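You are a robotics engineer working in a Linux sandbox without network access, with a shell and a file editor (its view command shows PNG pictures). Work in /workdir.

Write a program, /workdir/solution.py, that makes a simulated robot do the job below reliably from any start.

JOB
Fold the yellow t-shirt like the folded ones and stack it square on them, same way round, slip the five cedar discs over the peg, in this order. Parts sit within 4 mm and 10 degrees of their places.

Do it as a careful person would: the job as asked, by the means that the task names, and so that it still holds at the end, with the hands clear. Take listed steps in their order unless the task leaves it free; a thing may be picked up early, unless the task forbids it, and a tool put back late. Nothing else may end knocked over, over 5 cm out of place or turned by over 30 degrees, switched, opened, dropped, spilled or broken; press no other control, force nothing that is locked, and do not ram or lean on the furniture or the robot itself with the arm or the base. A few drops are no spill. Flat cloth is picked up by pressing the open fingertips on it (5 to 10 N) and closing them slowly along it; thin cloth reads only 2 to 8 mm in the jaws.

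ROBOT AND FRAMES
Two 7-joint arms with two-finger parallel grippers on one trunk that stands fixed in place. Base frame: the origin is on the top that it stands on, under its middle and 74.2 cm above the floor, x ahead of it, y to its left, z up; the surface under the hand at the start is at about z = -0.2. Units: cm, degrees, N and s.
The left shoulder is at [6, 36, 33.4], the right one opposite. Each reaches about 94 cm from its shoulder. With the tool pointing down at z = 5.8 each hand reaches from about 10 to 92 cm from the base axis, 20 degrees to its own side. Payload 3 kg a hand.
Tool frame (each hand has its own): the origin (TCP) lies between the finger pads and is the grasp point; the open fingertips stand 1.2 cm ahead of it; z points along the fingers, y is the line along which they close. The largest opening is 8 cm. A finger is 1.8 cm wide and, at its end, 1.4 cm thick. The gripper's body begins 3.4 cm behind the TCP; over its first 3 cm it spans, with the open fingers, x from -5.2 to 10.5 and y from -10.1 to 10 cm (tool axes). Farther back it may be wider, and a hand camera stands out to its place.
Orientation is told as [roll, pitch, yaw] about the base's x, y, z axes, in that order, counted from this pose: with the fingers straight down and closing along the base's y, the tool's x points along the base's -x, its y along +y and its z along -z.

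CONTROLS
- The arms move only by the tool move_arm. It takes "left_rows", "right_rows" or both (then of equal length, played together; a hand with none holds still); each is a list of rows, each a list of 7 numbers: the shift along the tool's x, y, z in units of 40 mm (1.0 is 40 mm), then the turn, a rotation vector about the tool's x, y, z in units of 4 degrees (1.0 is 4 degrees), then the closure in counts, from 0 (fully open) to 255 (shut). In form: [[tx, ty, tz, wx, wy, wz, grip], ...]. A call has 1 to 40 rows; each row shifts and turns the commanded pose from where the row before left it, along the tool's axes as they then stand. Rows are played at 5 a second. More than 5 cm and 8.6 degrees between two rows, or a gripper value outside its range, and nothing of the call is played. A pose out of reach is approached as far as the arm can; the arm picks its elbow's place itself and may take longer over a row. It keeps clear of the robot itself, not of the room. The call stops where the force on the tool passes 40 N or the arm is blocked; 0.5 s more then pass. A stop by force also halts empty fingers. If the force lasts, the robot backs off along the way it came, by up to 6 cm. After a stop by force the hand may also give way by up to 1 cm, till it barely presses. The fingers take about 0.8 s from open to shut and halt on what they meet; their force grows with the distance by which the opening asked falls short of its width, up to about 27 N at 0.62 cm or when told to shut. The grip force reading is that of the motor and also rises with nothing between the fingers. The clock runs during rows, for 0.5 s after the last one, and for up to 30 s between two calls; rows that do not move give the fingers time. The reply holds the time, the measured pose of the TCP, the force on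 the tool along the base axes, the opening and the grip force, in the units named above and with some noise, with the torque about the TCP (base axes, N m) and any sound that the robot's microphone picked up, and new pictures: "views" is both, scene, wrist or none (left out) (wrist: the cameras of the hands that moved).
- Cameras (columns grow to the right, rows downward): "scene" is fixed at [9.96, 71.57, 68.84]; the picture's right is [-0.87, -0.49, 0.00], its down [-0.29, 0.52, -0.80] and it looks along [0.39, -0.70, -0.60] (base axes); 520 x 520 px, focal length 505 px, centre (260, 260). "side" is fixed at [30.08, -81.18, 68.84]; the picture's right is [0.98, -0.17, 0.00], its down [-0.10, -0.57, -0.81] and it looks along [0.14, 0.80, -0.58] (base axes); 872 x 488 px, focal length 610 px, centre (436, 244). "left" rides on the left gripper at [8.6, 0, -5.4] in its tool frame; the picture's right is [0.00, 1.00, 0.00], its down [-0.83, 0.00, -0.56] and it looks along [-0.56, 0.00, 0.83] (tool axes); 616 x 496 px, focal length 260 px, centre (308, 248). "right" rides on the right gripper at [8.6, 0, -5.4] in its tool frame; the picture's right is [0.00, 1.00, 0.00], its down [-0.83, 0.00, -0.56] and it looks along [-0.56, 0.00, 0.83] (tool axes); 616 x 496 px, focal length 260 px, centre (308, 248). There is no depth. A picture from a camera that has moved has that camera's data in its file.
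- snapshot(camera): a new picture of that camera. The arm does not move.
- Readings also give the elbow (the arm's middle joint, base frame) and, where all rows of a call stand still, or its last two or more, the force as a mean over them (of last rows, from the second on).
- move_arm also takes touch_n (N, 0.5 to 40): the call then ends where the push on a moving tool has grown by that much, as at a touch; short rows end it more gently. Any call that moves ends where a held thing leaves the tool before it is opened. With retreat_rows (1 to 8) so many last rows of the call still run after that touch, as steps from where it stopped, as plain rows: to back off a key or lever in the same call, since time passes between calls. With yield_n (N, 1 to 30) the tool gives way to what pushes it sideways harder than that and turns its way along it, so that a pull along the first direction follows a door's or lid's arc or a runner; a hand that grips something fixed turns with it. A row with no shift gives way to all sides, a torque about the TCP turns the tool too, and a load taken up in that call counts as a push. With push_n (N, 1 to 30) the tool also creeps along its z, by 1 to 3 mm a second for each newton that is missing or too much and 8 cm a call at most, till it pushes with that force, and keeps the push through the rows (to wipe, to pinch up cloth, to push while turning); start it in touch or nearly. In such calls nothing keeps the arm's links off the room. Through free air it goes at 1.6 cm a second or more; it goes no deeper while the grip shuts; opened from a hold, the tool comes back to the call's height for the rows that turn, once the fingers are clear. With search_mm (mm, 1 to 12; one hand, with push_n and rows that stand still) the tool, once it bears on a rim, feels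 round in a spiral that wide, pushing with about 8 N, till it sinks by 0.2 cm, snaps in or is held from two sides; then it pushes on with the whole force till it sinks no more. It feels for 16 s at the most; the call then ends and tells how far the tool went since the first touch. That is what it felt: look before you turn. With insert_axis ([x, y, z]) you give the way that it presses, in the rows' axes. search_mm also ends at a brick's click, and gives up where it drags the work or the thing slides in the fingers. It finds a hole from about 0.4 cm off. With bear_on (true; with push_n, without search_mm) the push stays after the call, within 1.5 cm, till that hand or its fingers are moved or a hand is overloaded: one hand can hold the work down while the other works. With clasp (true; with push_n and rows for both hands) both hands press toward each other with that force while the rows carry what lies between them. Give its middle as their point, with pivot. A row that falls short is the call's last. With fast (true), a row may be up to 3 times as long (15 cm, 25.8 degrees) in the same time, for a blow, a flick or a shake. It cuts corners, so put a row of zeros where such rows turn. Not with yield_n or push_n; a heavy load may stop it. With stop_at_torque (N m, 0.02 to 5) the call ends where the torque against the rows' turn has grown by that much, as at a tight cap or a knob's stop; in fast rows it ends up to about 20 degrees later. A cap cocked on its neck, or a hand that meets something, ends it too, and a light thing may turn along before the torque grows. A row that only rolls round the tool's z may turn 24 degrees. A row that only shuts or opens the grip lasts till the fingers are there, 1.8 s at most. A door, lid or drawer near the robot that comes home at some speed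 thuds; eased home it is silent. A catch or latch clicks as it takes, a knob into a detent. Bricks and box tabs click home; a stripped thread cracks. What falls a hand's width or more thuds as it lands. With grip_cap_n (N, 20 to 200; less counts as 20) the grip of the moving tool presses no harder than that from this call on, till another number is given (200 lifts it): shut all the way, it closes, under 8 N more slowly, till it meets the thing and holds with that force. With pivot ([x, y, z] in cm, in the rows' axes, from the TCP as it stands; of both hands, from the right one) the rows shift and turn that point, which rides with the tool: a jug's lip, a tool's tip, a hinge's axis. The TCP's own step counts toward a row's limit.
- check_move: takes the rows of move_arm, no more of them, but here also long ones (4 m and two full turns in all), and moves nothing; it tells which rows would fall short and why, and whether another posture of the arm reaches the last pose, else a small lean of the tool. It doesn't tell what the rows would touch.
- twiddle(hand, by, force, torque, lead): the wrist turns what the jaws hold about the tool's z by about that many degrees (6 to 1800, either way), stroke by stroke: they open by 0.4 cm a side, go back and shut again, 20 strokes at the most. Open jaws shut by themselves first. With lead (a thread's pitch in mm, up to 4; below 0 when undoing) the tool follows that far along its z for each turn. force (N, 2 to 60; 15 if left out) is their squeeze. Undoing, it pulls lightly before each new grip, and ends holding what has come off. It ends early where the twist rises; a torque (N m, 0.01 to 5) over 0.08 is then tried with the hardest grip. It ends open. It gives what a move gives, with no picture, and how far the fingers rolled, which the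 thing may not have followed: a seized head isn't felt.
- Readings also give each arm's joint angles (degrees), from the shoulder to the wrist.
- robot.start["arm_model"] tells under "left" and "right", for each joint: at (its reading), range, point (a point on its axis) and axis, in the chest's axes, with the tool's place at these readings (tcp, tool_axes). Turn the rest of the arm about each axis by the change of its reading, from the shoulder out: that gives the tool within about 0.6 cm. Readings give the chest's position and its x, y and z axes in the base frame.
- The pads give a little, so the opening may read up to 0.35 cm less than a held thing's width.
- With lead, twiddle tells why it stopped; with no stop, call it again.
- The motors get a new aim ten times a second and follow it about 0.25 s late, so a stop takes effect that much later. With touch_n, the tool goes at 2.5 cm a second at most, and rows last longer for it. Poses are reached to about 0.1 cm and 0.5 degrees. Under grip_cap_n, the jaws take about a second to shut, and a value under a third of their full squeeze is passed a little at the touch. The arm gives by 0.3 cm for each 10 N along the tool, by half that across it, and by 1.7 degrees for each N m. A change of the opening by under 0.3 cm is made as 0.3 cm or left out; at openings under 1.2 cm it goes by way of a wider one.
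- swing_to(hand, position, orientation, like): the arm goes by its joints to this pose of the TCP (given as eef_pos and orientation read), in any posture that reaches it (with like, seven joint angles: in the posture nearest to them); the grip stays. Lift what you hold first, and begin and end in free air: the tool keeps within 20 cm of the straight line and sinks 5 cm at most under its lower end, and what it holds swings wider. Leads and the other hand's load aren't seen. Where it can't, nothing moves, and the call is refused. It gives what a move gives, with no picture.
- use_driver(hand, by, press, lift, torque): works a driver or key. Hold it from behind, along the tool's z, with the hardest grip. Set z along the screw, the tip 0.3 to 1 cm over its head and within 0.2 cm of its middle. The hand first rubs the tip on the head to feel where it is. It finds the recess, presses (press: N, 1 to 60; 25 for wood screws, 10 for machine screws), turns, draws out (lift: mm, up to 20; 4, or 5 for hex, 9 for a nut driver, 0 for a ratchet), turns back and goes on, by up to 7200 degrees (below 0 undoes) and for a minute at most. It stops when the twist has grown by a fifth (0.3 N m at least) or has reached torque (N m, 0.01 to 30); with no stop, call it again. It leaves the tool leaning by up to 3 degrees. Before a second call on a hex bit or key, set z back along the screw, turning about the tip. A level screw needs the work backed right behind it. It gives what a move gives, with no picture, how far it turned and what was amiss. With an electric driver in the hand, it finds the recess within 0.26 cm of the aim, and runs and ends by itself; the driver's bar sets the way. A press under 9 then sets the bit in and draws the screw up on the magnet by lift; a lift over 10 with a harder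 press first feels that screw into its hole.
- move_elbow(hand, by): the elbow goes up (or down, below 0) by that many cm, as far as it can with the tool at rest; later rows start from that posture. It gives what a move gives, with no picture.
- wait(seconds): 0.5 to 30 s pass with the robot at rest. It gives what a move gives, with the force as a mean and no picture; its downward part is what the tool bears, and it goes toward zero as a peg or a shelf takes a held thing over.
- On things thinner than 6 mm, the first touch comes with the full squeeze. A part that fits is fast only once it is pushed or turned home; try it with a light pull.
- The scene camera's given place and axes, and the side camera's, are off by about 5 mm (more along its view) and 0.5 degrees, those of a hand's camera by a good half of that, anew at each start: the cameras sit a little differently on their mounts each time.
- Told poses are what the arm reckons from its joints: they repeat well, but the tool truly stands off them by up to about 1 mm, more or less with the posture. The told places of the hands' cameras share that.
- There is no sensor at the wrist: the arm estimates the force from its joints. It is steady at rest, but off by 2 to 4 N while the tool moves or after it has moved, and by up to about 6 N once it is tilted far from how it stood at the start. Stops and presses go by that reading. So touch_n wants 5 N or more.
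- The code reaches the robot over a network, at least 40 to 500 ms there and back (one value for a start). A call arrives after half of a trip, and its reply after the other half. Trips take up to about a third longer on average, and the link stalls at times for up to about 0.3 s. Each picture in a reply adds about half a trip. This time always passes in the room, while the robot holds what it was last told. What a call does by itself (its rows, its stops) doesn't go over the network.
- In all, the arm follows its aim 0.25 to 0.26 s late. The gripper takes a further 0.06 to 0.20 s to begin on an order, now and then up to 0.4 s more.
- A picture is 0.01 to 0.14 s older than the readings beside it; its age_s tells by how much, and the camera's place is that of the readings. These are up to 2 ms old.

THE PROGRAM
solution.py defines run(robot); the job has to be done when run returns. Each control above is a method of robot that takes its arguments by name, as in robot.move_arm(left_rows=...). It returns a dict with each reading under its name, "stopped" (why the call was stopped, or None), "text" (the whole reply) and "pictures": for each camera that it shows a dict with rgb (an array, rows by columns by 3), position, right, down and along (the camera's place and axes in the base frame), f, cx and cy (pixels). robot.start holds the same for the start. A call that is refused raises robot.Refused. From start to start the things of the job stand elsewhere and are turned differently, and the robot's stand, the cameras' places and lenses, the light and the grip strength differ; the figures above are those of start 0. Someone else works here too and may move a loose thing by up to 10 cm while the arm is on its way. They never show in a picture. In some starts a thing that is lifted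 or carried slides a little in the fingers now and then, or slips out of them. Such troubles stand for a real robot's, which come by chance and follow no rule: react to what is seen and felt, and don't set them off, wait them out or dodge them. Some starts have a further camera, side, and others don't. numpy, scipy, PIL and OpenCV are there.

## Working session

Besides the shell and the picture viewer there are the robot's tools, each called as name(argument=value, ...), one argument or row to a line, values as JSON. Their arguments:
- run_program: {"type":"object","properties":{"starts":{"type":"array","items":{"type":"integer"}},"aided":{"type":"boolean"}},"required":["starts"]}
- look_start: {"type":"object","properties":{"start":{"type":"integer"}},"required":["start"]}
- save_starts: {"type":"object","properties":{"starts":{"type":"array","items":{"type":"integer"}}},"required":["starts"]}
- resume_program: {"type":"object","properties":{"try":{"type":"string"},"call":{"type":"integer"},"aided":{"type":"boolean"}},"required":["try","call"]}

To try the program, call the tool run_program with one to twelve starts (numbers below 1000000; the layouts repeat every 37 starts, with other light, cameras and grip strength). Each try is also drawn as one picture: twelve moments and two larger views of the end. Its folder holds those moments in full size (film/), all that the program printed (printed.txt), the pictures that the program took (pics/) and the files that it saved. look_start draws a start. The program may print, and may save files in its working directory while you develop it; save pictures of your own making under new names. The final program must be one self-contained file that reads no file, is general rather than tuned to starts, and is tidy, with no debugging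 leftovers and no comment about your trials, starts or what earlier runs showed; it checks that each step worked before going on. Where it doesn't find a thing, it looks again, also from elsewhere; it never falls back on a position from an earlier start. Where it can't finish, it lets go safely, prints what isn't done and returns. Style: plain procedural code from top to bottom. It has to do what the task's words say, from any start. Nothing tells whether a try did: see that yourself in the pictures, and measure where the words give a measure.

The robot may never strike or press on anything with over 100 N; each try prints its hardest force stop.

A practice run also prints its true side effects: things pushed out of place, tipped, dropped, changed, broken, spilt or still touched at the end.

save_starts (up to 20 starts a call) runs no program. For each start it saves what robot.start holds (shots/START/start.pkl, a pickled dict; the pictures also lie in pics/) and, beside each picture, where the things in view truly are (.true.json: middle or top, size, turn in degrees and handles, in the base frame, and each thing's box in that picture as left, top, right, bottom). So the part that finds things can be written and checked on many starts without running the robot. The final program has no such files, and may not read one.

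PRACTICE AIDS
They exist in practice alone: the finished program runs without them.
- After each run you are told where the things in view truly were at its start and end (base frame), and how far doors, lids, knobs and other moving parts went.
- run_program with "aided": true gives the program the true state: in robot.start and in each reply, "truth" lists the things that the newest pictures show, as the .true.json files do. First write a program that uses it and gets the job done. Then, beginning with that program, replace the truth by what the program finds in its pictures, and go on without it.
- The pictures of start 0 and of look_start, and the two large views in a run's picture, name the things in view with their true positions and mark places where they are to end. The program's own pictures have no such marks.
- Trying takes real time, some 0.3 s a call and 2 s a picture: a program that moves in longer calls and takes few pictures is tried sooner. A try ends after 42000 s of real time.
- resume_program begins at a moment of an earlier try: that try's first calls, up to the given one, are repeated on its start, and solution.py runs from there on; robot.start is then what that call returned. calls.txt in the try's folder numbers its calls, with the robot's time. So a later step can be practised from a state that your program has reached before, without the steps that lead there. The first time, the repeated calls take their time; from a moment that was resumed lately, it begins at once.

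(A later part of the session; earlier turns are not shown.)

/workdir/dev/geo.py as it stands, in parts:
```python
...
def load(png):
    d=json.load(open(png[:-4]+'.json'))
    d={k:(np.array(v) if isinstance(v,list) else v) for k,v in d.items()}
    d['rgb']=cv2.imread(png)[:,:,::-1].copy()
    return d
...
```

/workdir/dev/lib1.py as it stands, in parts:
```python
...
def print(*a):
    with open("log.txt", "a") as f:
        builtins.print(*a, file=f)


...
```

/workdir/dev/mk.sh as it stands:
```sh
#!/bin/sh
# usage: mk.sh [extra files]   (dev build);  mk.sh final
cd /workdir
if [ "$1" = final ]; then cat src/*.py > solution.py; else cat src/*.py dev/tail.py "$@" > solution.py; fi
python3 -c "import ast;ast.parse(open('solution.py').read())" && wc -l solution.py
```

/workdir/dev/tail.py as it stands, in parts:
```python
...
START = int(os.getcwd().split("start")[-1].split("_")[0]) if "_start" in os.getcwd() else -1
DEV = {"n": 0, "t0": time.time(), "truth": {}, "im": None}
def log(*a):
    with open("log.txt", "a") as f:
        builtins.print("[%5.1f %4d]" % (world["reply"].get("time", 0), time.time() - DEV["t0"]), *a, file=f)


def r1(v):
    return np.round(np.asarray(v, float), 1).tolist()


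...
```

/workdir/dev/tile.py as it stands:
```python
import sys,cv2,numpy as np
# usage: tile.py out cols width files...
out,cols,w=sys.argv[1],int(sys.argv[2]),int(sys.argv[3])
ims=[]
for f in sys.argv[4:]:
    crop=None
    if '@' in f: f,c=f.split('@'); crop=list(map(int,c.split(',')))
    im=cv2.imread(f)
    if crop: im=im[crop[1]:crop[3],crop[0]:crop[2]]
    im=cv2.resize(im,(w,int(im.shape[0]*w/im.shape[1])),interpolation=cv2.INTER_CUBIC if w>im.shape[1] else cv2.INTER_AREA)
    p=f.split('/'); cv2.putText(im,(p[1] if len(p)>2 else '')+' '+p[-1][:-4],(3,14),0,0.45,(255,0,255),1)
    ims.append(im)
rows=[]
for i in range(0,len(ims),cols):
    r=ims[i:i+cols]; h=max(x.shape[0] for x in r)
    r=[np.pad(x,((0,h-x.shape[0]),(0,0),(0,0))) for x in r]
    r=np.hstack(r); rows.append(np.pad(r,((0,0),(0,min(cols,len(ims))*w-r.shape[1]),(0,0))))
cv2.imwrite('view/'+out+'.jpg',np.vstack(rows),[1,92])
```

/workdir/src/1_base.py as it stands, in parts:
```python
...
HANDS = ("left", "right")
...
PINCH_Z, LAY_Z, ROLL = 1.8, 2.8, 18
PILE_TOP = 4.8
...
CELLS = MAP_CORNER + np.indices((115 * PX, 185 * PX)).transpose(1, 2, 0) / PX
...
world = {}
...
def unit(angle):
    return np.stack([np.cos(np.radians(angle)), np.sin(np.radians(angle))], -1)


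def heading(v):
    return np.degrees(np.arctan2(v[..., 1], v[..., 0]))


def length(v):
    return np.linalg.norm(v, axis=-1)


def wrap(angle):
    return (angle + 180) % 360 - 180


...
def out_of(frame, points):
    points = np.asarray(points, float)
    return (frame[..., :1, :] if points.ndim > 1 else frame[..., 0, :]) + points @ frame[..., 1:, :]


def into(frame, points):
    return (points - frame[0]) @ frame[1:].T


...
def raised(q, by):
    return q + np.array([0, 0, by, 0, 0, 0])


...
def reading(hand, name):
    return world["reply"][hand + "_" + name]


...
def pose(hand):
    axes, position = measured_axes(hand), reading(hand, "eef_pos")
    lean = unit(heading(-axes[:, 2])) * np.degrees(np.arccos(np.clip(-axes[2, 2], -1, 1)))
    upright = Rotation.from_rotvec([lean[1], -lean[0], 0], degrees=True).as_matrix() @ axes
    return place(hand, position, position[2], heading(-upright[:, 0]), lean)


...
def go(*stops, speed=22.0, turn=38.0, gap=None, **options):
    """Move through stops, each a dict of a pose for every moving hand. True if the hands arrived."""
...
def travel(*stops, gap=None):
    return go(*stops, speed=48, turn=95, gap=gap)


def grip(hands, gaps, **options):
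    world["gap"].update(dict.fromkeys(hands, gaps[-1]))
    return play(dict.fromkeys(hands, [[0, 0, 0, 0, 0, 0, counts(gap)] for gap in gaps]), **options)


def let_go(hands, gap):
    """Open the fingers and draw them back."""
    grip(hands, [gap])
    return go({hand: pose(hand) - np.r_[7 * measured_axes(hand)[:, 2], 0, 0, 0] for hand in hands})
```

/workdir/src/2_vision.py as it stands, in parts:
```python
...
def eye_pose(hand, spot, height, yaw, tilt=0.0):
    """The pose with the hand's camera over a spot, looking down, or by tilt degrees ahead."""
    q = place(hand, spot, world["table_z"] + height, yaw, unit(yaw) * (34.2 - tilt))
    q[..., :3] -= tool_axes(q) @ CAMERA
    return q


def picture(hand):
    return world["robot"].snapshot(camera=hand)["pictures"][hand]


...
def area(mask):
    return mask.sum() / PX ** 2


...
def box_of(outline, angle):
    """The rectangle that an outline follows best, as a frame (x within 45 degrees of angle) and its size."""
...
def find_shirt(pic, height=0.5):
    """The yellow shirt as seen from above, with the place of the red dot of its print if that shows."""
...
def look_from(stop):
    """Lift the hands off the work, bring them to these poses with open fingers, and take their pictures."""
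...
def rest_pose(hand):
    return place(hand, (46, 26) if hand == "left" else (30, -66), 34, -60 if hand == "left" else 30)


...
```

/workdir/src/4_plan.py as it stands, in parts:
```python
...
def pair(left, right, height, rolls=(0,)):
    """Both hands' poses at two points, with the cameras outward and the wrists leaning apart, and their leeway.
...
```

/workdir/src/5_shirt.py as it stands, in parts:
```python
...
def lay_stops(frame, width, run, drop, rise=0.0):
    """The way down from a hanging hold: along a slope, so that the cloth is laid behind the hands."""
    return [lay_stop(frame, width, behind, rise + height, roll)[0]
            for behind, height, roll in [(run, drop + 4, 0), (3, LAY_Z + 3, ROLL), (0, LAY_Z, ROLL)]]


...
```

View /workdir/start0/pics/000_scene.png

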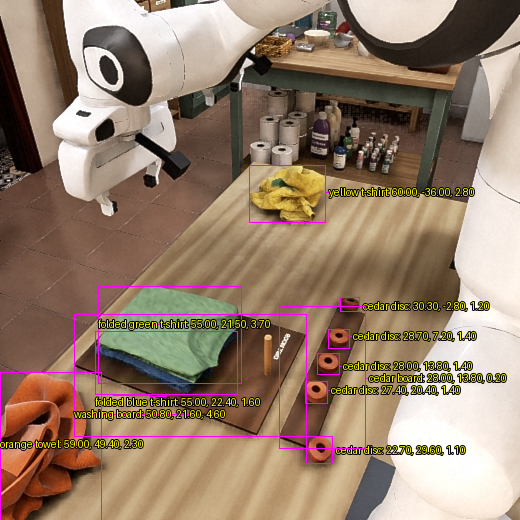

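View /workdir/start0/pics/000_side.png

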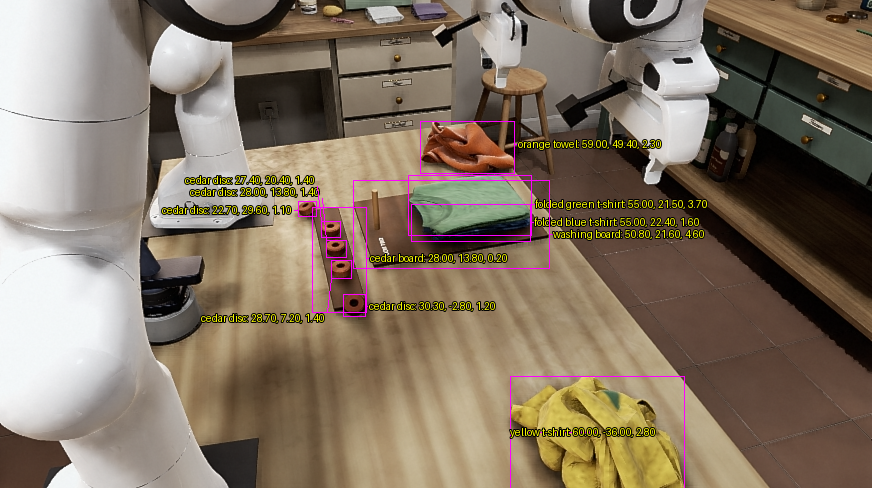

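```bash
cd /workdir; ls runs/010_start379/ runs/010_start379/pics | tr '\n' ' '; python3 dev/tile.py a 3 620 runs/010_start395/pics/089_right.png runs/010_start395/pics/101_left.png runs/010_start395/film/10_170s.png $(ls runs/010_start379/pics/*_right.png | tail -2 | head -1) $(ls runs/010_start379/pics/*_left.png | tail -1) $(ls runs/010_start379/film/10*)
```

```text
runs/010_start379/: calls.txt film film.png log.txt o01.pkl o01.png o02.pkl o02.png o03.pkl o03.png o04.pkl o04.png o05.pkl o05.png o06.pkl o06.png o07.pkl o07.png o08.pkl o08.png o09.pkl o09.png pics printed.txt solution.py world.pkl  runs/010_start379/pics: 000_left.json 000_left.png 000_right.json 000_right.png 000_scene.json 000_scene.png 000_side.json 000_side.png 002_left.json 002_left.png 004_left.json 004_left.png 005_right.json 005_right.png 013_right.json 013_right.png 026_right.json 026_right.png 040_right.json 040_right.png 054_right.json 054_right.png 068_right.json 068_right.png 080_right.json 080_right.png 091_right.json 091_right.png 102_left.json 102_left.png 103_right.json 103_right.png 
```

View /workdir/view/a.jpg

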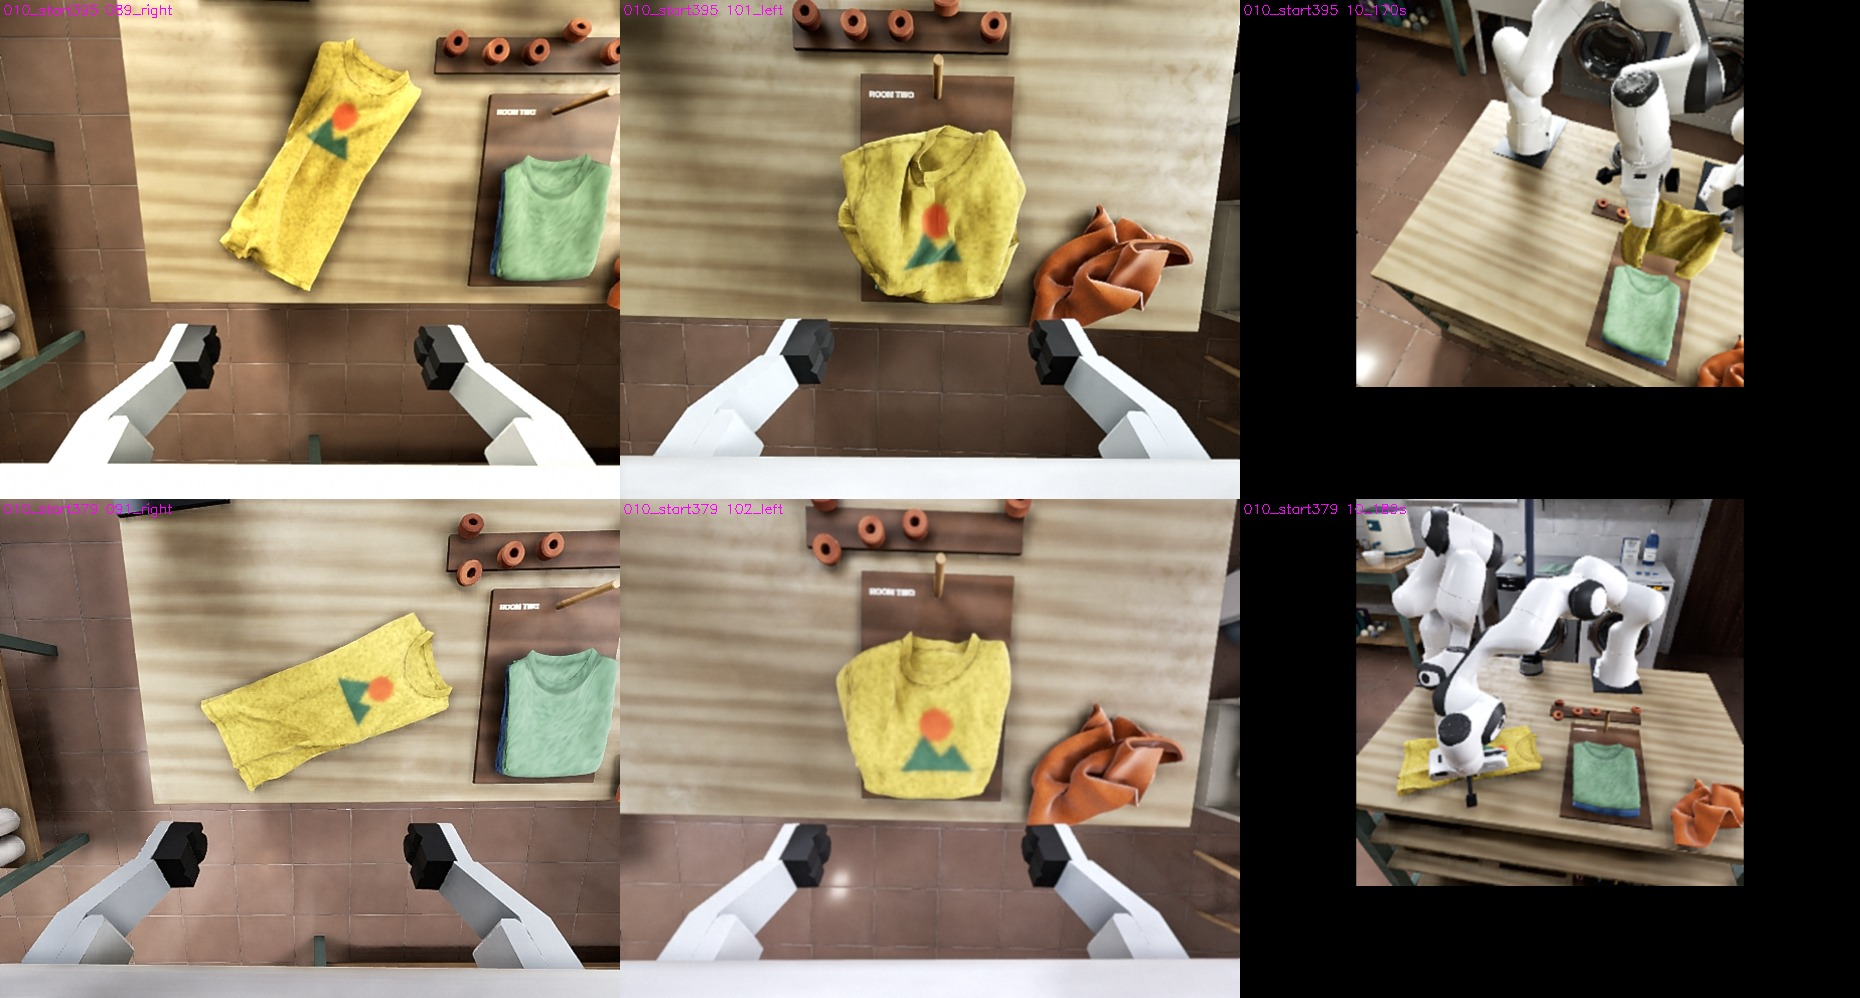

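```bash
cd /workdir; tail -16 runs/010_start379/calls.txt | tr '\n' ';'; echo; tail -8 runs/010_start379/log.txt | cut -c1-200; python3 -c "
import pickle
p,t=pickle.load(open('runs/010_start379/o09.pkl','rb')); print(t)
import json; d=json.load(open('shots/0/pics/000_scene.true.json')) 
for x in (d if isinstance(d,list) else d.get('things',d)): 
    if 'green' in str(x) or 'washing' in str(x) : print(x)
print([x for x in d if 'disc' in str(x)][:1])
"
cat > dev/res.py <<'EOF'


# ---- resume harness
def load_world(robot, run_dir):
    world.update(pickle.load(open("/workdir/runs/%s/world.pkl" % run_dir, "rb")))
    world.update(robot=robot, reply=robot.start, gap=dict.fromkeys(HANDS, 8))


def snap(*cams):
    for c in cams:
        try:
            picture(c)
        except Exception as e:
            log("no", c)
    t = DEV["truth"].get("yellow t-shirt")
    if t:
        log("   truth", r1(t["own_corners"]), r1(t["neck"]))


def final_look():
    pile = world["pile"]["frame"]
    look_from({"left": eye_pose("left", out_of(pile, (0, 0)), 36, heading(pile[1]), 6), "right": rest_pose("right")})
    s = find_shirt(picture("left"), 6)
    f, size = box_of(s["outline"], heading(pile[1]))
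    t = DEV["truth"].get("yellow t-shirt")
    log("FINAL", r1(into(pile, f[0])), r1(wrap(heading(f[1]) - heading(pile[1]))), r1(size), "fill %.2f" % (area(s["mask"]) / size.prod()), t and {k: t[k] for k in ("size", "top_z") if k in t}, t and r1(into(pile, np.array(t["own_corners"] + [t["neck"]])[:, :2])))
EOF
cat > dev/r1.py <<'EOF'


def run(robot):
    load_world(robot, "010_start%d" % START)
    shirt = find_shirt(picture("right"))
    c = CELLS[shirt["mask"]].mean(0)
    strip, size = box_of(shirt["outline"], heading(shirt["dot"] - c) - 90)
    log("strip", r1(size))
    depth = 22.9
    INSET, OPEN, PUSH = 3.6, 4.5, 10
    spots = out_of(strip, [(s * (size[0] / 2 - INSET), size[1] / 2 - depth - 0.3) for s in (1, -1)])
    pile = world["pile"]["frame"]
    frame = np.array([out_of(pile, (depth / 2 - 1.0, 0.3)), pile[2], -pile[1]])
    apart = length(spots[0] - spots[1]) - 0.2
    stops = lay_stops(frame, apart, depth + 1, depth, PILE_TOP)
    stop = pair(*spots, PINCH_Z + 0.2)[0]
    above = {hand: raised(q, 8) for hand, q in stop.items()}
    wide = {"left": above["left"] + np.r_[6 * unit(heading(spots[0] - spots[1])), 0, 0, 0, 0], "right": above["right"]}
    travel({"left": (2 * pose("left") + wide["left"]) / 3, "right": above["right"]}, wide, gap=OPEN)
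    go(above, stop)
    grip(stop, [OPEN] * 3 + list(np.linspace(OPEN, 0, 7)[1:]) + [0], push_n=PUSH)
    log("pinch", [(reading(h, "finger_gap"), reading(h, "finger_force"), round(pose(h)[2] - world["table_z"], 2)) for h in stop])
    go(pair(*spots, 12)[0])
    snap("left", "right", "side")
    go(pair(*spots, depth + PILE_TOP + 8)[0], {h: raised(q, 4) for h, q in stops[0].items()})
    snap("left", "right", "side", "scene")
    go(*stops, speed=14)
    let_go(HANDS, 3)
    final_look()
EOF
dev/mk.sh dev/res.py dev/r1.py
```

```text
63 163.6 s move_arm;64 166.3 s move_arm;65 167.8 s move_arm;66 169.1 s move_arm;67 172.6 s move_arm;68 173.1 s snapshot;69 178.4 s move_arm;70 180.7 s move_arm;71 188.6 s move_arm;72 194.0 s move_arm;73 197.8 s move_arm;74 199.3 s move_arm;75 201.4 s move_arm;76 203.5 s move_arm;77 203.9 s snapshot;78 204.6 s snapshot;
[138.8 1451]    pinch True [('left', 0.33, 24.4, np.float64(1.58)), ('right', 0.33, 24.3, np.float64(1.49))]
[151.8 1575] look o07 area 1101 whole (0.74, np.float64(2.7))
[161.3 1650]    pinch True [('left', 0.33, 23.8, np.float64(1.52)), ('right', 0.26, 23.7, np.float64(1.51))]
[169.1 1772]    fold_second_side 15.440049353016601
[172.6 1776] look o08 area 752 whole (0.51, np.float64(3.1))
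[188.6 1958]    pinch True [('left', 0.63, 4.7, np.float64(1.6)), ('right', 0.2, 23.4, np.float64(1.73))]
[201.4 2156]    stack_on_pile True
[203.5 2159] look o09 area 441 whole (0.31, np.float64(8.9))
{'name': 'yellow t-shirt', 'centre': [57.5, 24.8, 5.4], 'corners': [[66.1, 15.6, 4.1], [67.9, 31.9, 5.7], [47.8, 35.8, 6.5], [50.0, 12.8, 2.3]], 'top_z': 8.1, 'own_corners': [[49.5, 16.8, 3.5], [51.5, 33.5, 4.9], [53.6, 26.1, 5.6], [50.4, 19.5, 5.8]], 'lies_open': 0.31, 'neck': [46.7, 28.2, 4.4]}
{'name': 'folded green t-shirt', 'centre': [55.0, 21.5, 3.7], 'size': [18.9, 22.9, 2.1], 'yaw': 97.0, 'tilt': 0, 'foot_top_z': [2.7, 4.7], 'box': [98, 286, 241, 383]}
{'name': 'washing board', 'centre': [50.8, 21.6, 4.6], 'size': [23.0, 35.0, 9.6], 'yaw': 96.0, 'tilt': 0, 'foot_top_z': [-0.2, 9.4], 'box': [74, 314, 306, 436]}
[]
1055 solution.py
```

resume_program(
  try="010_start379",
  call=67,
  aided=true,
)

```text
start 379: the program ran to its end; ended at 213 s after 18 calls; force stops 0; side effects: none; picture: runs/011_start379/film.png
truly, at the start (base frame, cm): yellow t-shirt middle [54.6, -35.2, 2.2], its own corners (two of the hem, then the upper outer ends) [[51.3, -36.0, 0.0], [53.8, -36.9, -0.7], [59.5, -44.3, -0.8], [53.0, -24.9, -0.7]], the middle of its top edge [59.2, -33.9, -0.7], 21% lying open; cedar disc middle [24.7, 12.8, 0.5], turned 154.0 degrees; cedar disc middle [29.9, 19.2, 0.7], turned 40.0 degrees; cedar disc middle [29.4, 25.5, 0.7], turned 85.0 degrees; cedar disc middle [31.7, 12.4, 0.5], turned 76.0 degrees; cedar disc middle [27.2, 40.5, 0.5], turned 129.0 degrees; orange towel middle [66.5, 52.3, 1.6], its own corners [[67.6, 60.3, -0.4], [56.5, 51.4, 0.6], [75.0, 46.4, -0.6], [63.7, 58.7, 4.5]], 24% lying open; folded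 green t-shirt middle [57.0, 25.8, 3.1], turned 85.0 degrees; folded blue t-shirt middle [57.1, 26.6, 0.9], turned 83.0 degrees; washing board middle [52.9, 26.7, 3.9], turned 84.0 degrees; cedar board middle [29.4, 25.5, -0.5], turned 85.0 degrees
truly, at the end (base frame, cm): yellow t-shirt middle [59.9, 25.4, 5.9], its own corners (two of the hem, then the upper outer ends) [[53.8, 22.2, 4.8], [52.5, 32.0, 4.5], [54.4, 26.2, 4.8], [55.5, 27.8, 7.0]], the middle of its top edge [48.6, 24.8, 4.3], 27% lying open; cedar disc middle [24.7, 12.8, 0.5], turned 154.0 degrees; cedar disc middle [29.9, 19.2, 0.7], turned 40.0 degrees; cedar disc middle [29.4, 25.5, 0.7], turned 85.0 degrees; cedar disc middle [31.7, 12.4, 0.5], turned 76.0 degrees; cedar disc middle [27.2, 40.5, 0.5], turned 129.0 degrees; folded green t-shirt middle [57.0, 25.8, 3.1], turned 85.0 degrees; folded blue t-shirt middle [57.1, 26.6, 0.9], turned 83.0 degrees; washing board middle [52.9, 26.7, 3.9], turned 84.0 degrees; orange towel middle [66.5, 52.3, 1.6], its own corners [[67.6, 60.3, -0.4], [56.5, 51.4, 0.6], [75.0, 46.4, -0.6], [63.7, 58.7, 4.5]], 24% lying open; cedar board middle [29.4, 25.5, -0.5], turned 85.0 degrees
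```

resume_program(
  try="010_start395",
  call=67,
  aided=true,
)

```text
start 395: the program ran to its end; ended at 184 s after 18 calls; force stops 0; side effects: none; picture: runs/012_start395/film.png
truly, at the start (base frame, cm): yellow t-shirt middle [52.3, -33.7, 2.3], its own corners (two of the hem, then the upper outer ends) [[49.7, -35.9, 0.1], [52.4, -35.6, -0.6], [60.8, -39.7, -0.7], [46.3, -25.3, -0.6]], the middle of its top edge [55.8, -30.6, -0.6], 21% lying open; cedar disc middle [21.9, -1.6, 0.8], turned 113.0 degrees; cedar disc middle [22.9, 5.2, 0.8], turned 92.0 degrees; cedar disc middle [22.6, 11.8, 0.8], turned 92.0 degrees; cedar disc middle [19.1, 18.1, 0.7], turned -18.0 degrees; cedar disc middle [22.1, 25.0, 0.8], turned 92.0 degrees; folded green t-shirt middle [50.0, 17.9, 3.2], turned 93.0 degrees; folded blue t-shirt middle [50.0, 18.7, 1.0], turned 91.0 degrees; washing board middle [45.9, 18.2, 4.0], turned 92.0 degrees; orange towel middle [55.7, 45.5, 1.7], its own corners [[55.7, 53.5, -0.3], [46.0, 43.2, 0.7], [64.9, 40.8, -0.5], [52.1, 51.4, 4.6]], 24% lying open
truly, at the end (base frame, cm): yellow t-shirt middle [51.8, 18.4, 5.5], its own corners (two of the hem, then the upper outer ends) [[45.9, 5.9, 2.6], [46.2, 30.3, 0.1], [44.5, 18.1, 4.4], [46.0, 19.2, 4.4]], the middle of its top edge [39.9, 17.2, 4.4], 33% lying open; cedar disc middle [21.9, -1.6, 0.8], turned 113.0 degrees; cedar disc middle [22.9, 5.2, 0.8], turned 92.0 degrees; cedar disc middle [22.6, 11.8, 0.8], turned 92.0 degrees; cedar disc middle [19.1, 18.1, 0.7], turned -18.0 degrees; cedar disc middle [22.1, 25.0, 0.8], turned 92.0 degrees; folded green t-shirt middle [50.0, 17.9, 3.2], turned 93.0 degrees; folded blue t-shirt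 middle [50.0, 18.7, 1.0], turned 91.0 degrees; washing board middle [45.9, 18.2, 4.0], turned 92.0 degrees; orange towel middle [55.7, 45.5, 1.7], its own corners [[55.7, 53.5, -0.3], [46.0, 43.2, 0.7], [64.9, 40.8, -0.5], [52.1, 51.4, 4.6]], 24% lying open; cedar board middle [22.6, 11.8, -0.4], turned 92.0 degrees
```

```bash
cd /workdir; ls -d runs/01[1-9]*; cat runs/01[1-9]*/log.txt | cut -c1-300
```

```text
runs/011_start379
runs/012_start395
[172.6  930] look o01 area 752 whole (0.51, np.float64(3.1))
[172.6  930] strip [19.1, 44.2]
[188.5 1042] pinch [(0.76, 7.8, np.float64(1.8)), (0.69, 11.1, np.float64(1.78))]
[190.5 1099]    truth [[50.4, -30.3, -0.6], [61.3, -25.5, -0.7], [46.7, -9.1, -0.2], [53.2, -6.9, 0.2]] [46.9, 1.2, -0.6]
[197.7 1193]    truth [[46.8, 22.9, 14.7], [45.4, 31.8, 13.8], [44.9, 26.4, 18.0], [41.3, 28.6, 21.4]] [42.5, 25.0, 13.4]
[212.6 1305] look o02 area 401 whole (0.27, np.float64(9.7))
[212.6 1305] FINAL [1.7, 0.5] 4.0 [22.9, 20.6] fill 0.85 {'top_z': 8.9} [[-3.3, -3.1], [-5.3, 6.5], [-3.0, 0.9], [-2.0, 2.6], [-8.7, -0.9]]
[150.2  821] look o01 area 745 whole (0.51, np.float64(3.6))
[150.2  821] strip [19.6, 43.0]
[164.2  942] pinch [(0.83, 5.2, np.float64(1.81)), (0.83, 4.3, np.float64(1.59))]
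[166.8  988]    truth [[53.4, -36.6, -0.6], [57.8, -25.6, -0.6], [34.4, -24.4, 0.3], [39.6, -16.3, -0.6]] [29.1, -17.4, -0.6]
[172.1 1061]    truth [[37.1, 7.7, 15.2], [37.4, 26.9, 15.2], [37.0, 17.7, 16.0], [38.3, 19.6, 17.5]] [33.8, 16.8, 12.8]
[183.8 1142] look o02 area 463 CUT (0.33, np.float64(9.4))
[183.8 1142] FINAL [0.6, -0.2] -0.5 [24.4, 23.3] fill 0.81 {'top_z': 8.7} [[-5.0, -11.8], [-3.0, 12.5], [-5.6, 0.4], [-4.0, 1.4], [-10.2, -0.1]]
```

```bash
cd /workdir; ls runs/011_start379/pics/*.png | tr '\n' ' '; f() { ls runs/$1/pics/*_$2.png | sed -n "$3"p; }; python3 dev/tile.py a 4 480 $(for r in 011_start379 012_start395; do echo $(ls runs/$r/pics/*_left.png | tail -3) $(ls runs/$r/pics/*_side.png | tail -1)@250,0,750,400; done)
```

```text
runs/011_start379/pics/092_right.png runs/011_start379/pics/098_left.png runs/011_start379/pics/099_right.png runs/011_start379/pics/100_side.png runs/011_start379/pics/102_left.png runs/011_start379/pics/103_right.png runs/011_start379/pics/105_side.png runs/011_start379/pics/106_scene.png runs/011_start379/pics/112_left.png 
```

View /workdir/view/a.jpg

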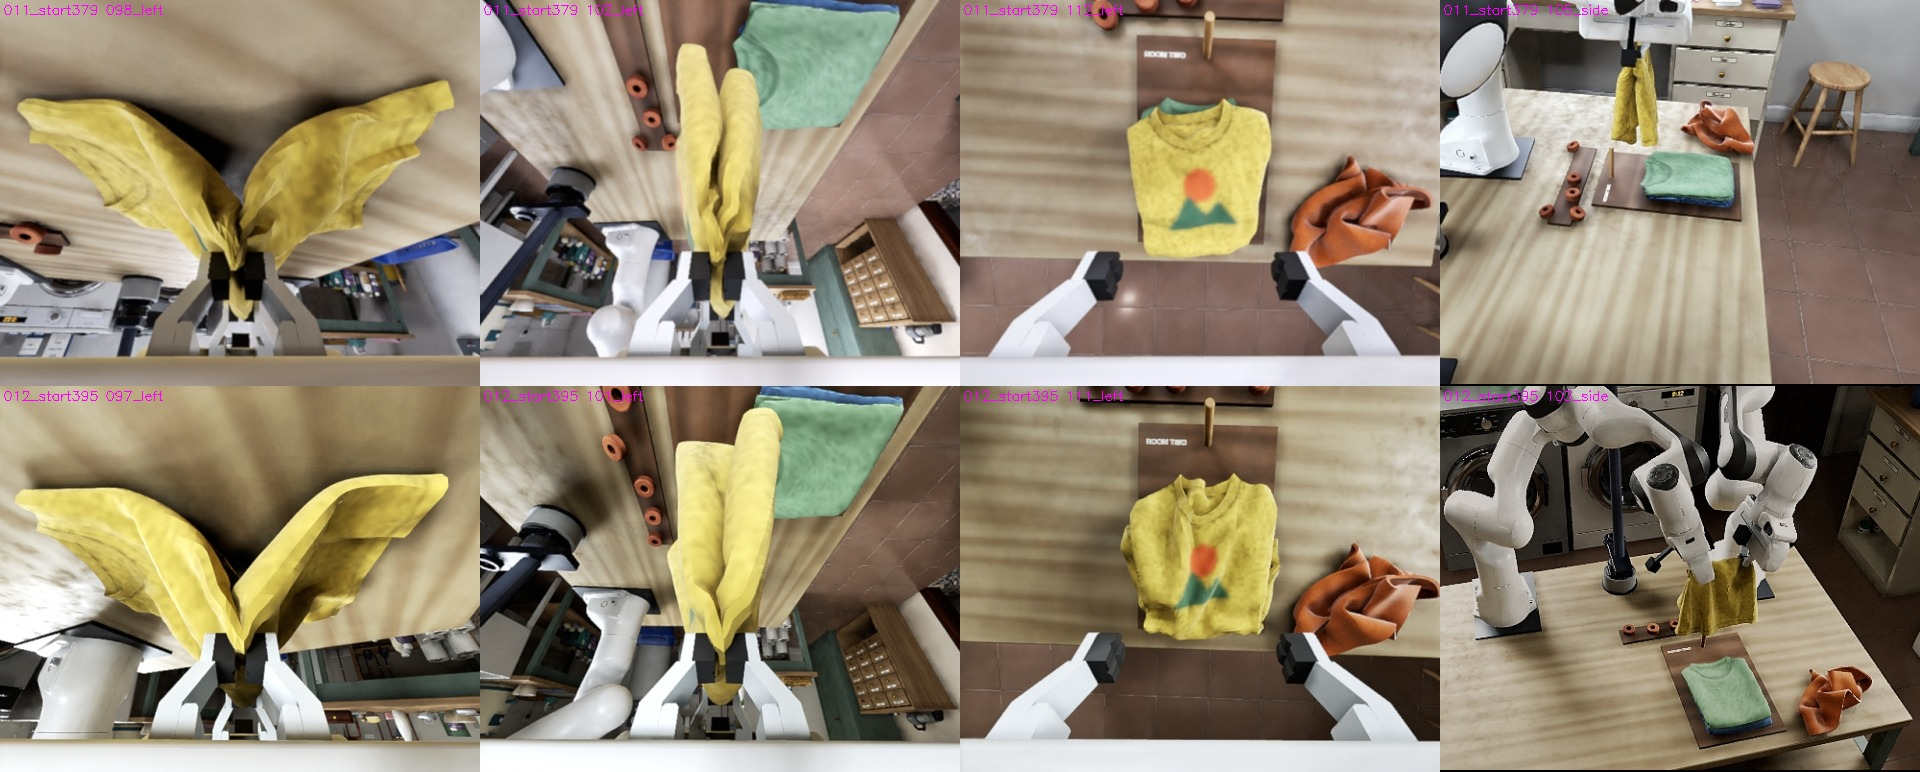

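```bash
cd /workdir; python3 dev/tile.py a 4 450 $(for r in 011_start379 012_start395; do for f in $(ls runs/$r/pics/*_left.png | tail -3 | head -2) $(ls runs/$r/pics/*_right.png | tail -2); do echo $f@180,20,440,440; done; done) $(ls runs/011_start379/pics/*_scene.png | tail -1)@60,60,400,400 $(ls runs/012_start395/pics/*_scene.png | tail -1)@200,130,500,430 runs/012_start395/pics/103_side.png@420,150,680,410 $(ls runs/012_start395/pics/*_right.png | head -1)@170,20,470,320
```

```text
(no output)
```

View /workdir/view/a.jpg

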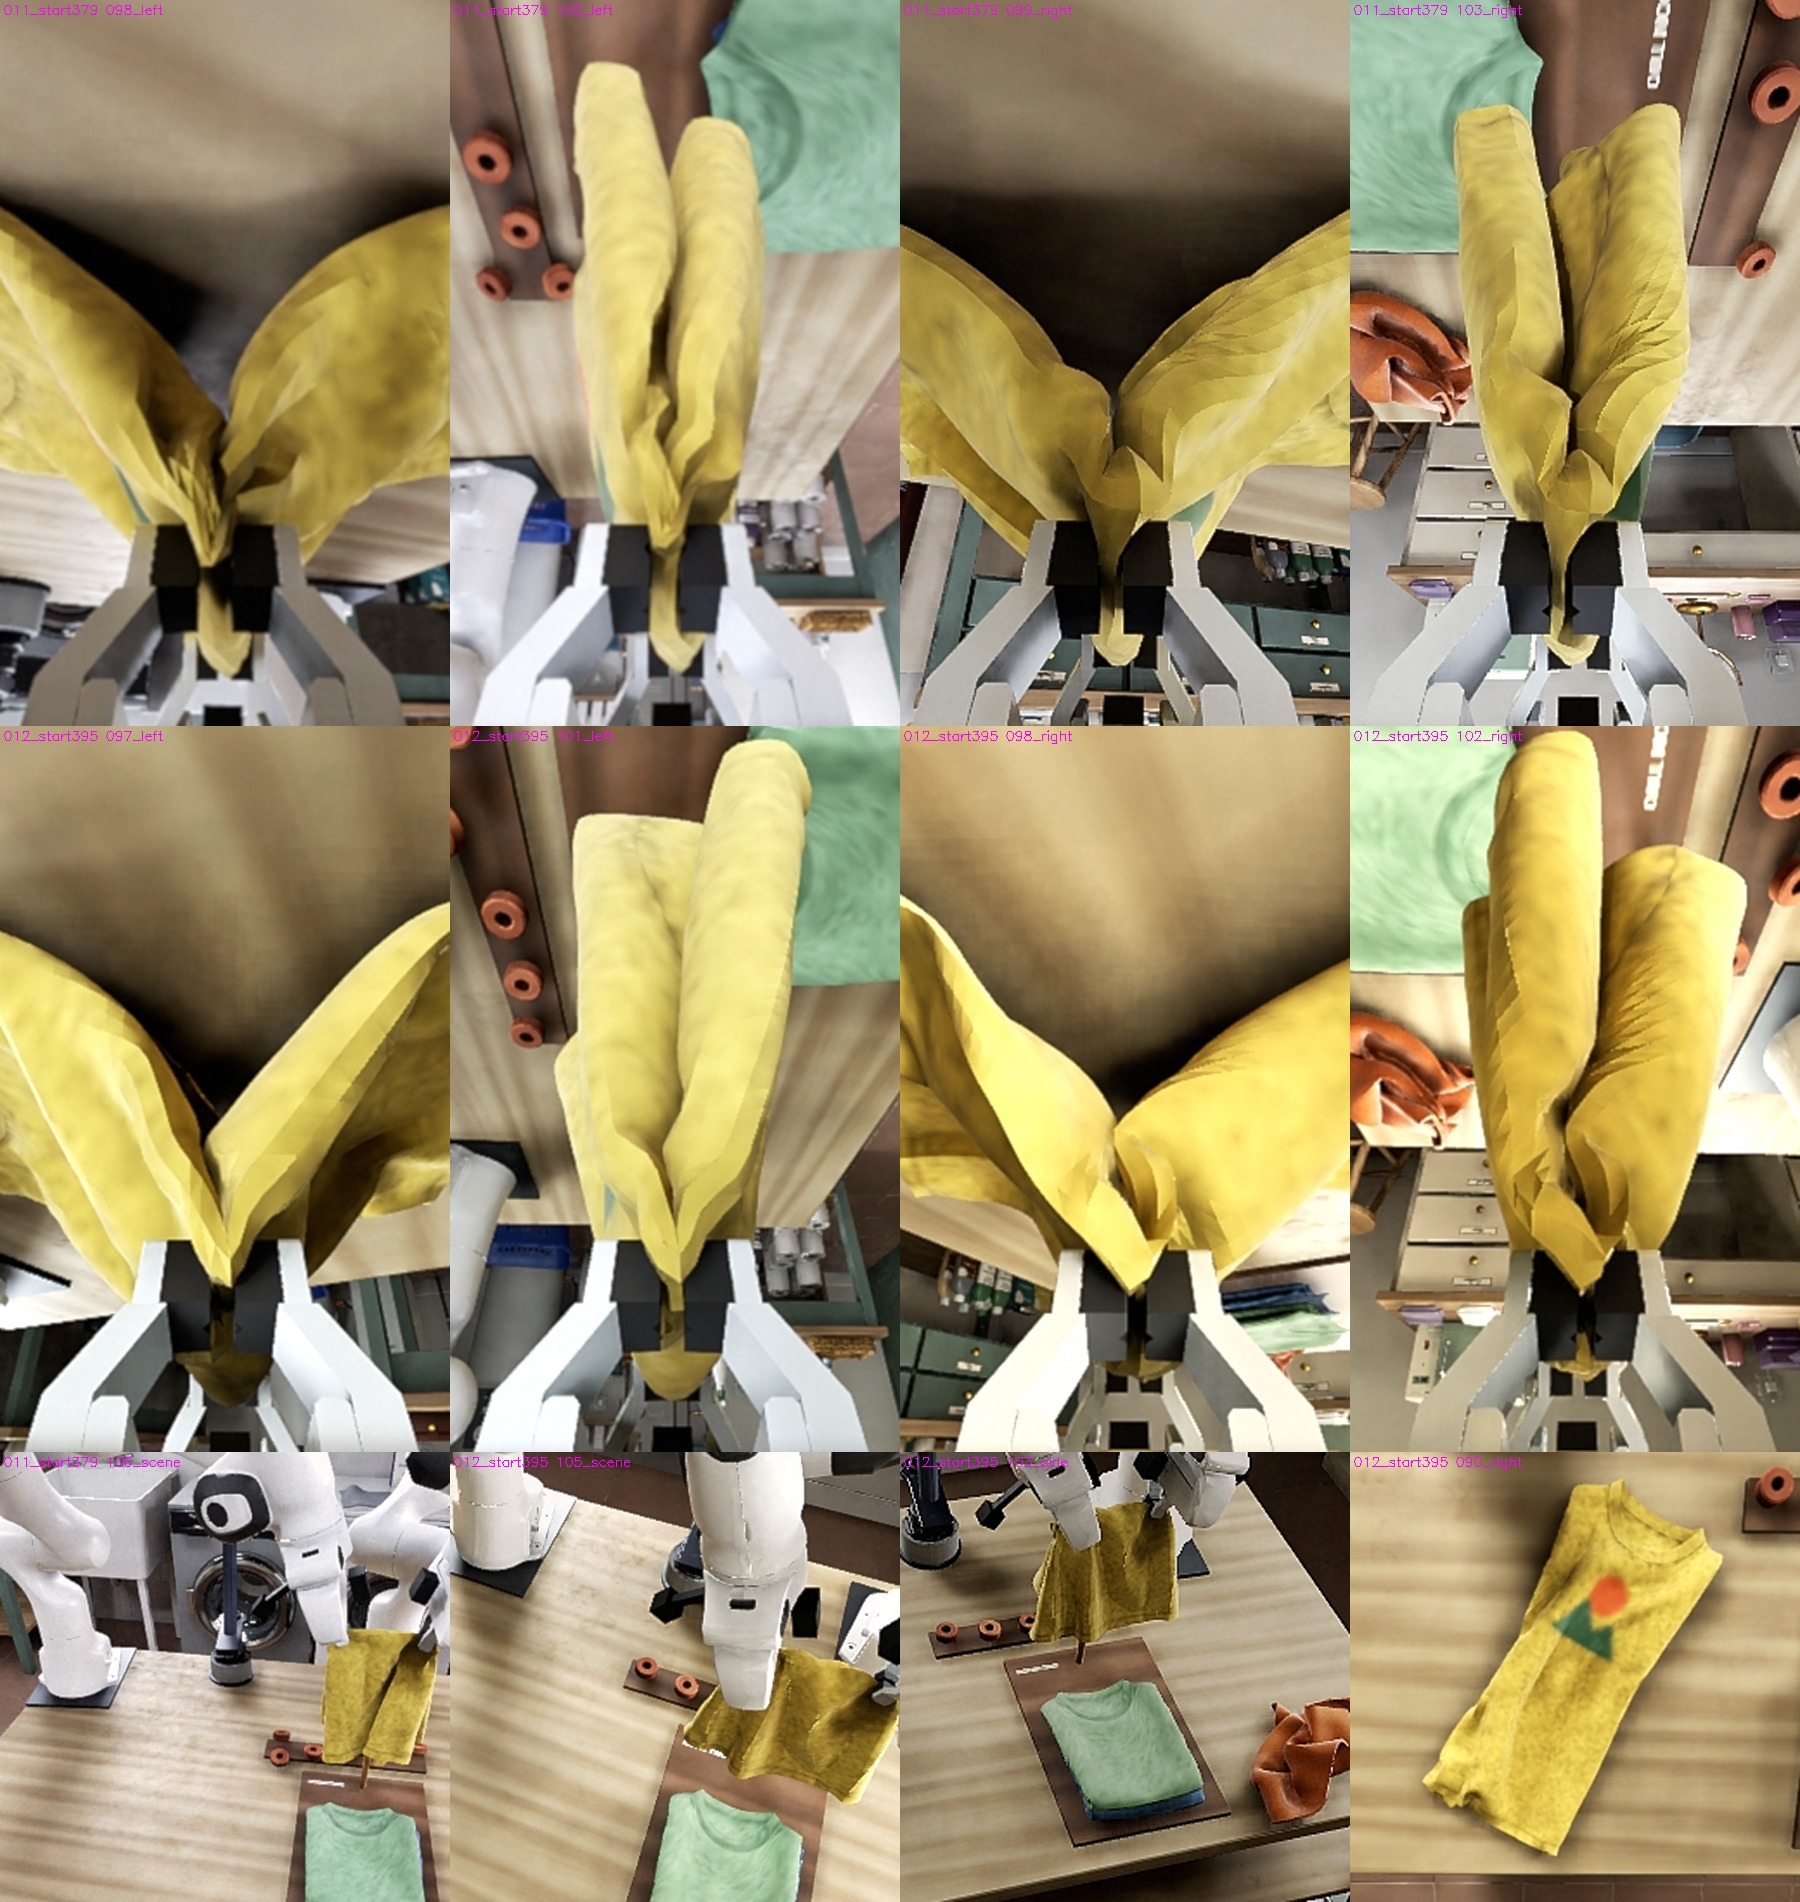

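```bash
cd /workdir; cat runs/012_start395/calls.txt | tail -19 | tr '\n' ';'; python3 - <<'EOF'
import pickle
for s in (379,395):
    p,t=pickle.load(open('runs/010_start%d/o08.pkl'%s,'rb')); print(t['own_corners'])
s=open('dev/r1.py').read()
s=s.replace("3.6, 4.5, 10","4.2, 7.0, 6").replace("np.linspace(OPEN, 0, 7)[1:]) + [0]","np.linspace(OPEN, 0, 10)[1:]) + [0] * 4")
open('dev/r1.py','w').write(s)
s=open('dev/res.py').read()
s=s.replace('''log("   truth", r1(t["own_corners"]), r1(t["neck"]))''','''c = np.array(t["own_corners"])
        log("   hem apart %.1f sleeves apart %.1f" % (length(c[0] - c[1]), length(c[2] - c[3])), "z", r1(c[:, 2]), "gaps", [(reading(h, "finger_gap"), reading(h, "finger_force")) for h in HANDS])''')
open('dev/res.py','w').write(s)
EOF
dev/mk.sh dev/res.py dev/r1.py
```

```text
67 150.2 s move_arm;68 150.5 s snapshot;69 154.0 s move_arm;70 155.5 s move_arm;71 164.2 s move_arm;72 166.8 s move_arm;73 167.2 s snapshot;74 167.6 s snapshot;75 167.9 s snapshot;76 172.1 s move_arm;77 172.4 s snapshot;78 172.8 s snapshot;79 173.1 s snapshot;80 173.4 s snapshot;81 178.6 s move_arm;82 179.8 s move_arm;83 180.9 s move_arm;84 183.8 s move_arm;85 184.1 s snapshot;[[51.5, -35.7, -0.5], [62.7, -31.4, -0.7], [44.9, -3.4, -0.2], [51.8, -0.7, -0.2]]
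[[59.5, -38.6, -0.6], [64.1, -28.4, -0.6], [29.3, -21.0, 0.4], [34.2, -12.9, -0.7]]
1056 solution.py
```

resume_program(
  try="010_start395",
  call=67,
  aided=true,
)

```text
start 395: the program ran to its end; ended at 186 s after 18 calls; force stops 0; side effects: none; picture: runs/013_start395/film.png
truly, at the start (base frame, cm): yellow t-shirt middle [52.3, -33.7, 2.3], its own corners (two of the hem, then the upper outer ends) [[49.7, -35.9, 0.1], [52.4, -35.6, -0.6], [60.8, -39.7, -0.7], [46.3, -25.3, -0.6]], the middle of its top edge [55.8, -30.6, -0.6], 21% lying open; cedar disc middle [21.9, -1.6, 0.8], turned 113.0 degrees; cedar disc middle [22.9, 5.2, 0.8], turned 92.0 degrees; cedar disc middle [22.6, 11.8, 0.8], turned 92.0 degrees; cedar disc middle [19.1, 18.1, 0.7], turned -18.0 degrees; cedar disc middle [22.1, 25.0, 0.8], turned 92.0 degrees; folded green t-shirt middle [50.0, 17.9, 3.2], turned 93.0 degrees; folded blue t-shirt middle [50.0, 18.7, 1.0], turned 91.0 degrees; washing board middle [45.9, 18.2, 4.0], turned 92.0 degrees; orange towel middle [55.7, 45.5, 1.7], its own corners [[55.7, 53.5, -0.3], [46.0, 43.2, 0.7], [64.9, 40.8, -0.5], [52.1, 51.4, 4.6]], 24% lying open
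truly, at the end (base frame, cm): yellow t-shirt middle [53.2, 18.6, 5.9], its own corners (two of the hem, then the upper outer ends) [[46.5, 9.8, 4.4], [47.3, 22.1, 4.7], [46.4, 15.0, 5.3], [47.8, 22.5, 6.1]], the middle of its top edge [41.8, 17.3, 4.4], 28% lying open; cedar disc middle [21.9, -1.6, 0.8], turned 113.0 degrees; cedar disc middle [22.9, 5.2, 0.8], turned 92.0 degrees; cedar disc middle [22.6, 11.8, 0.8], turned 92.0 degrees; cedar disc middle [19.1, 18.1, 0.7], turned -18.0 degrees; cedar disc middle [22.1, 25.0, 0.8], turned 92.0 degrees; folded green t-shirt middle [50.0, 17.9, 3.2], turned 93.0 degrees; folded blue t-shirt middle [50.0, 18.7, 1.0], turned 91.0 degrees; washing board middle [45.9, 18.2, 4.0], turned 92.0 degrees; orange towel middle [55.7, 45.5, 1.7], its own corners [[55.7, 53.5, -0.3], [46.0, 43.2, 0.7], [64.9, 40.8, -0.5], [52.1, 51.4, 4.6]], 24% lying open; cedar board middle [22.6, 11.8, -0.4], turned 92.0 degrees
```

```bash
cd /workdir; r=$(ls -d runs/* | tail -1); cat $r/log.txt | cut -c1-300;  python3 dev/tile.py a 4 400 $(ls $r/pics/*_left.png | tail -3 | sed 's/$/@130,20,490,440/') $(ls $r/pics/*_side.png | tail -1)@420,150,680,450
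```

```text
[150.2    2] look o01 area 745 whole (0.51, np.float64(3.6))
[150.2    2] strip [19.7, 43.1]
[165.2  122] pinch [(0.73, 23.3, np.float64(1.9)), (0.83, 24.6, np.float64(1.83))]
[166.7  159]    hem apart 10.8 sleeves apart 9.8 z [-0.6, -0.6, 0.4, -0.6] gaps [(0.71, 22.6), (0.82, 24.2)]
[172.4  248]    hem apart 11.3 sleeves apart 7.8 z [16.0, 17.3, 19.8, 21.2] gaps [(0.7, 22.4), (0.78, 23.2)]
[185.1  373] look o02 area 414 whole (0.28, np.float64(9.7))
[185.1  373] FINAL [2.0, -0.1] -2.0 [23.8, 20.3] fill 0.86 {'top_z': 9.0} [[-4.1, -8.0], [-2.5, 4.2], [-3.9, -2.8], [-2.0, 4.6], [-8.3, -0.2]]
```

View /workdir/view/a.jpg

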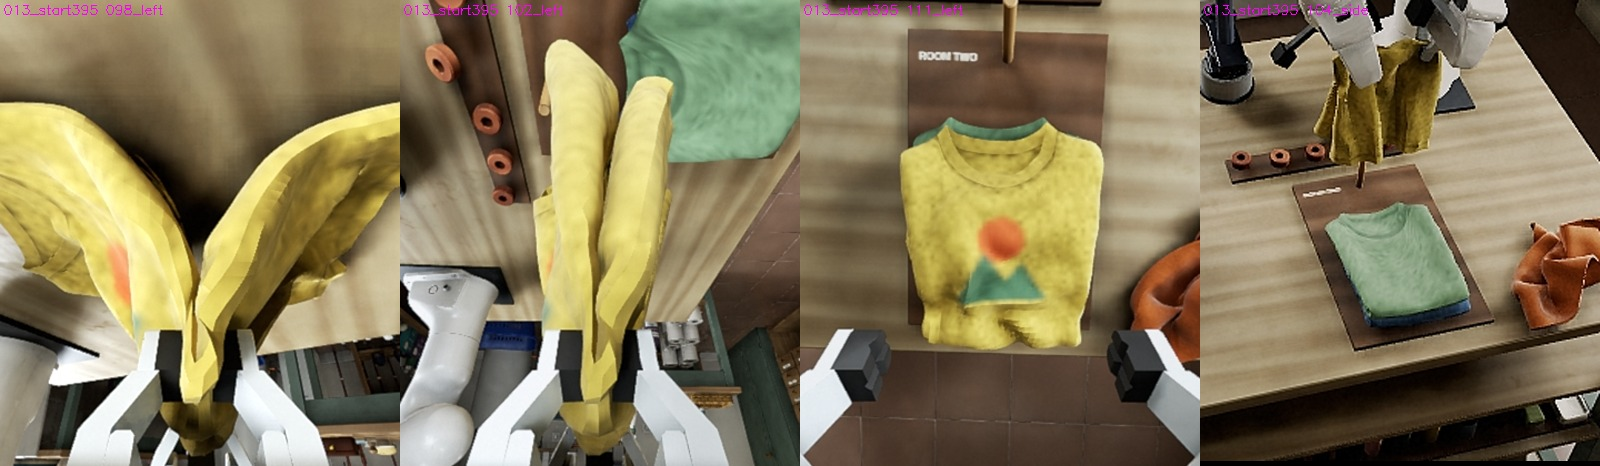

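```bash
cd /workdir; python3 -c "
import cv2
im=cv2.imread('runs/013_start395/film.png'); print(im.shape)"; ls runs/013_start395/film; python3 dev/tile.py a 1 1400 runs/013_start395/film.png
```

```text
(1000, 1280, 3)
00_148s.png
01_148s.png
02_156s.png
03_156s.png
04_165s.png
05_165s.png
06_174s.png
07_174s.png
08_185s.png
09_185s.png
10_186s.png
11_186s.png
```

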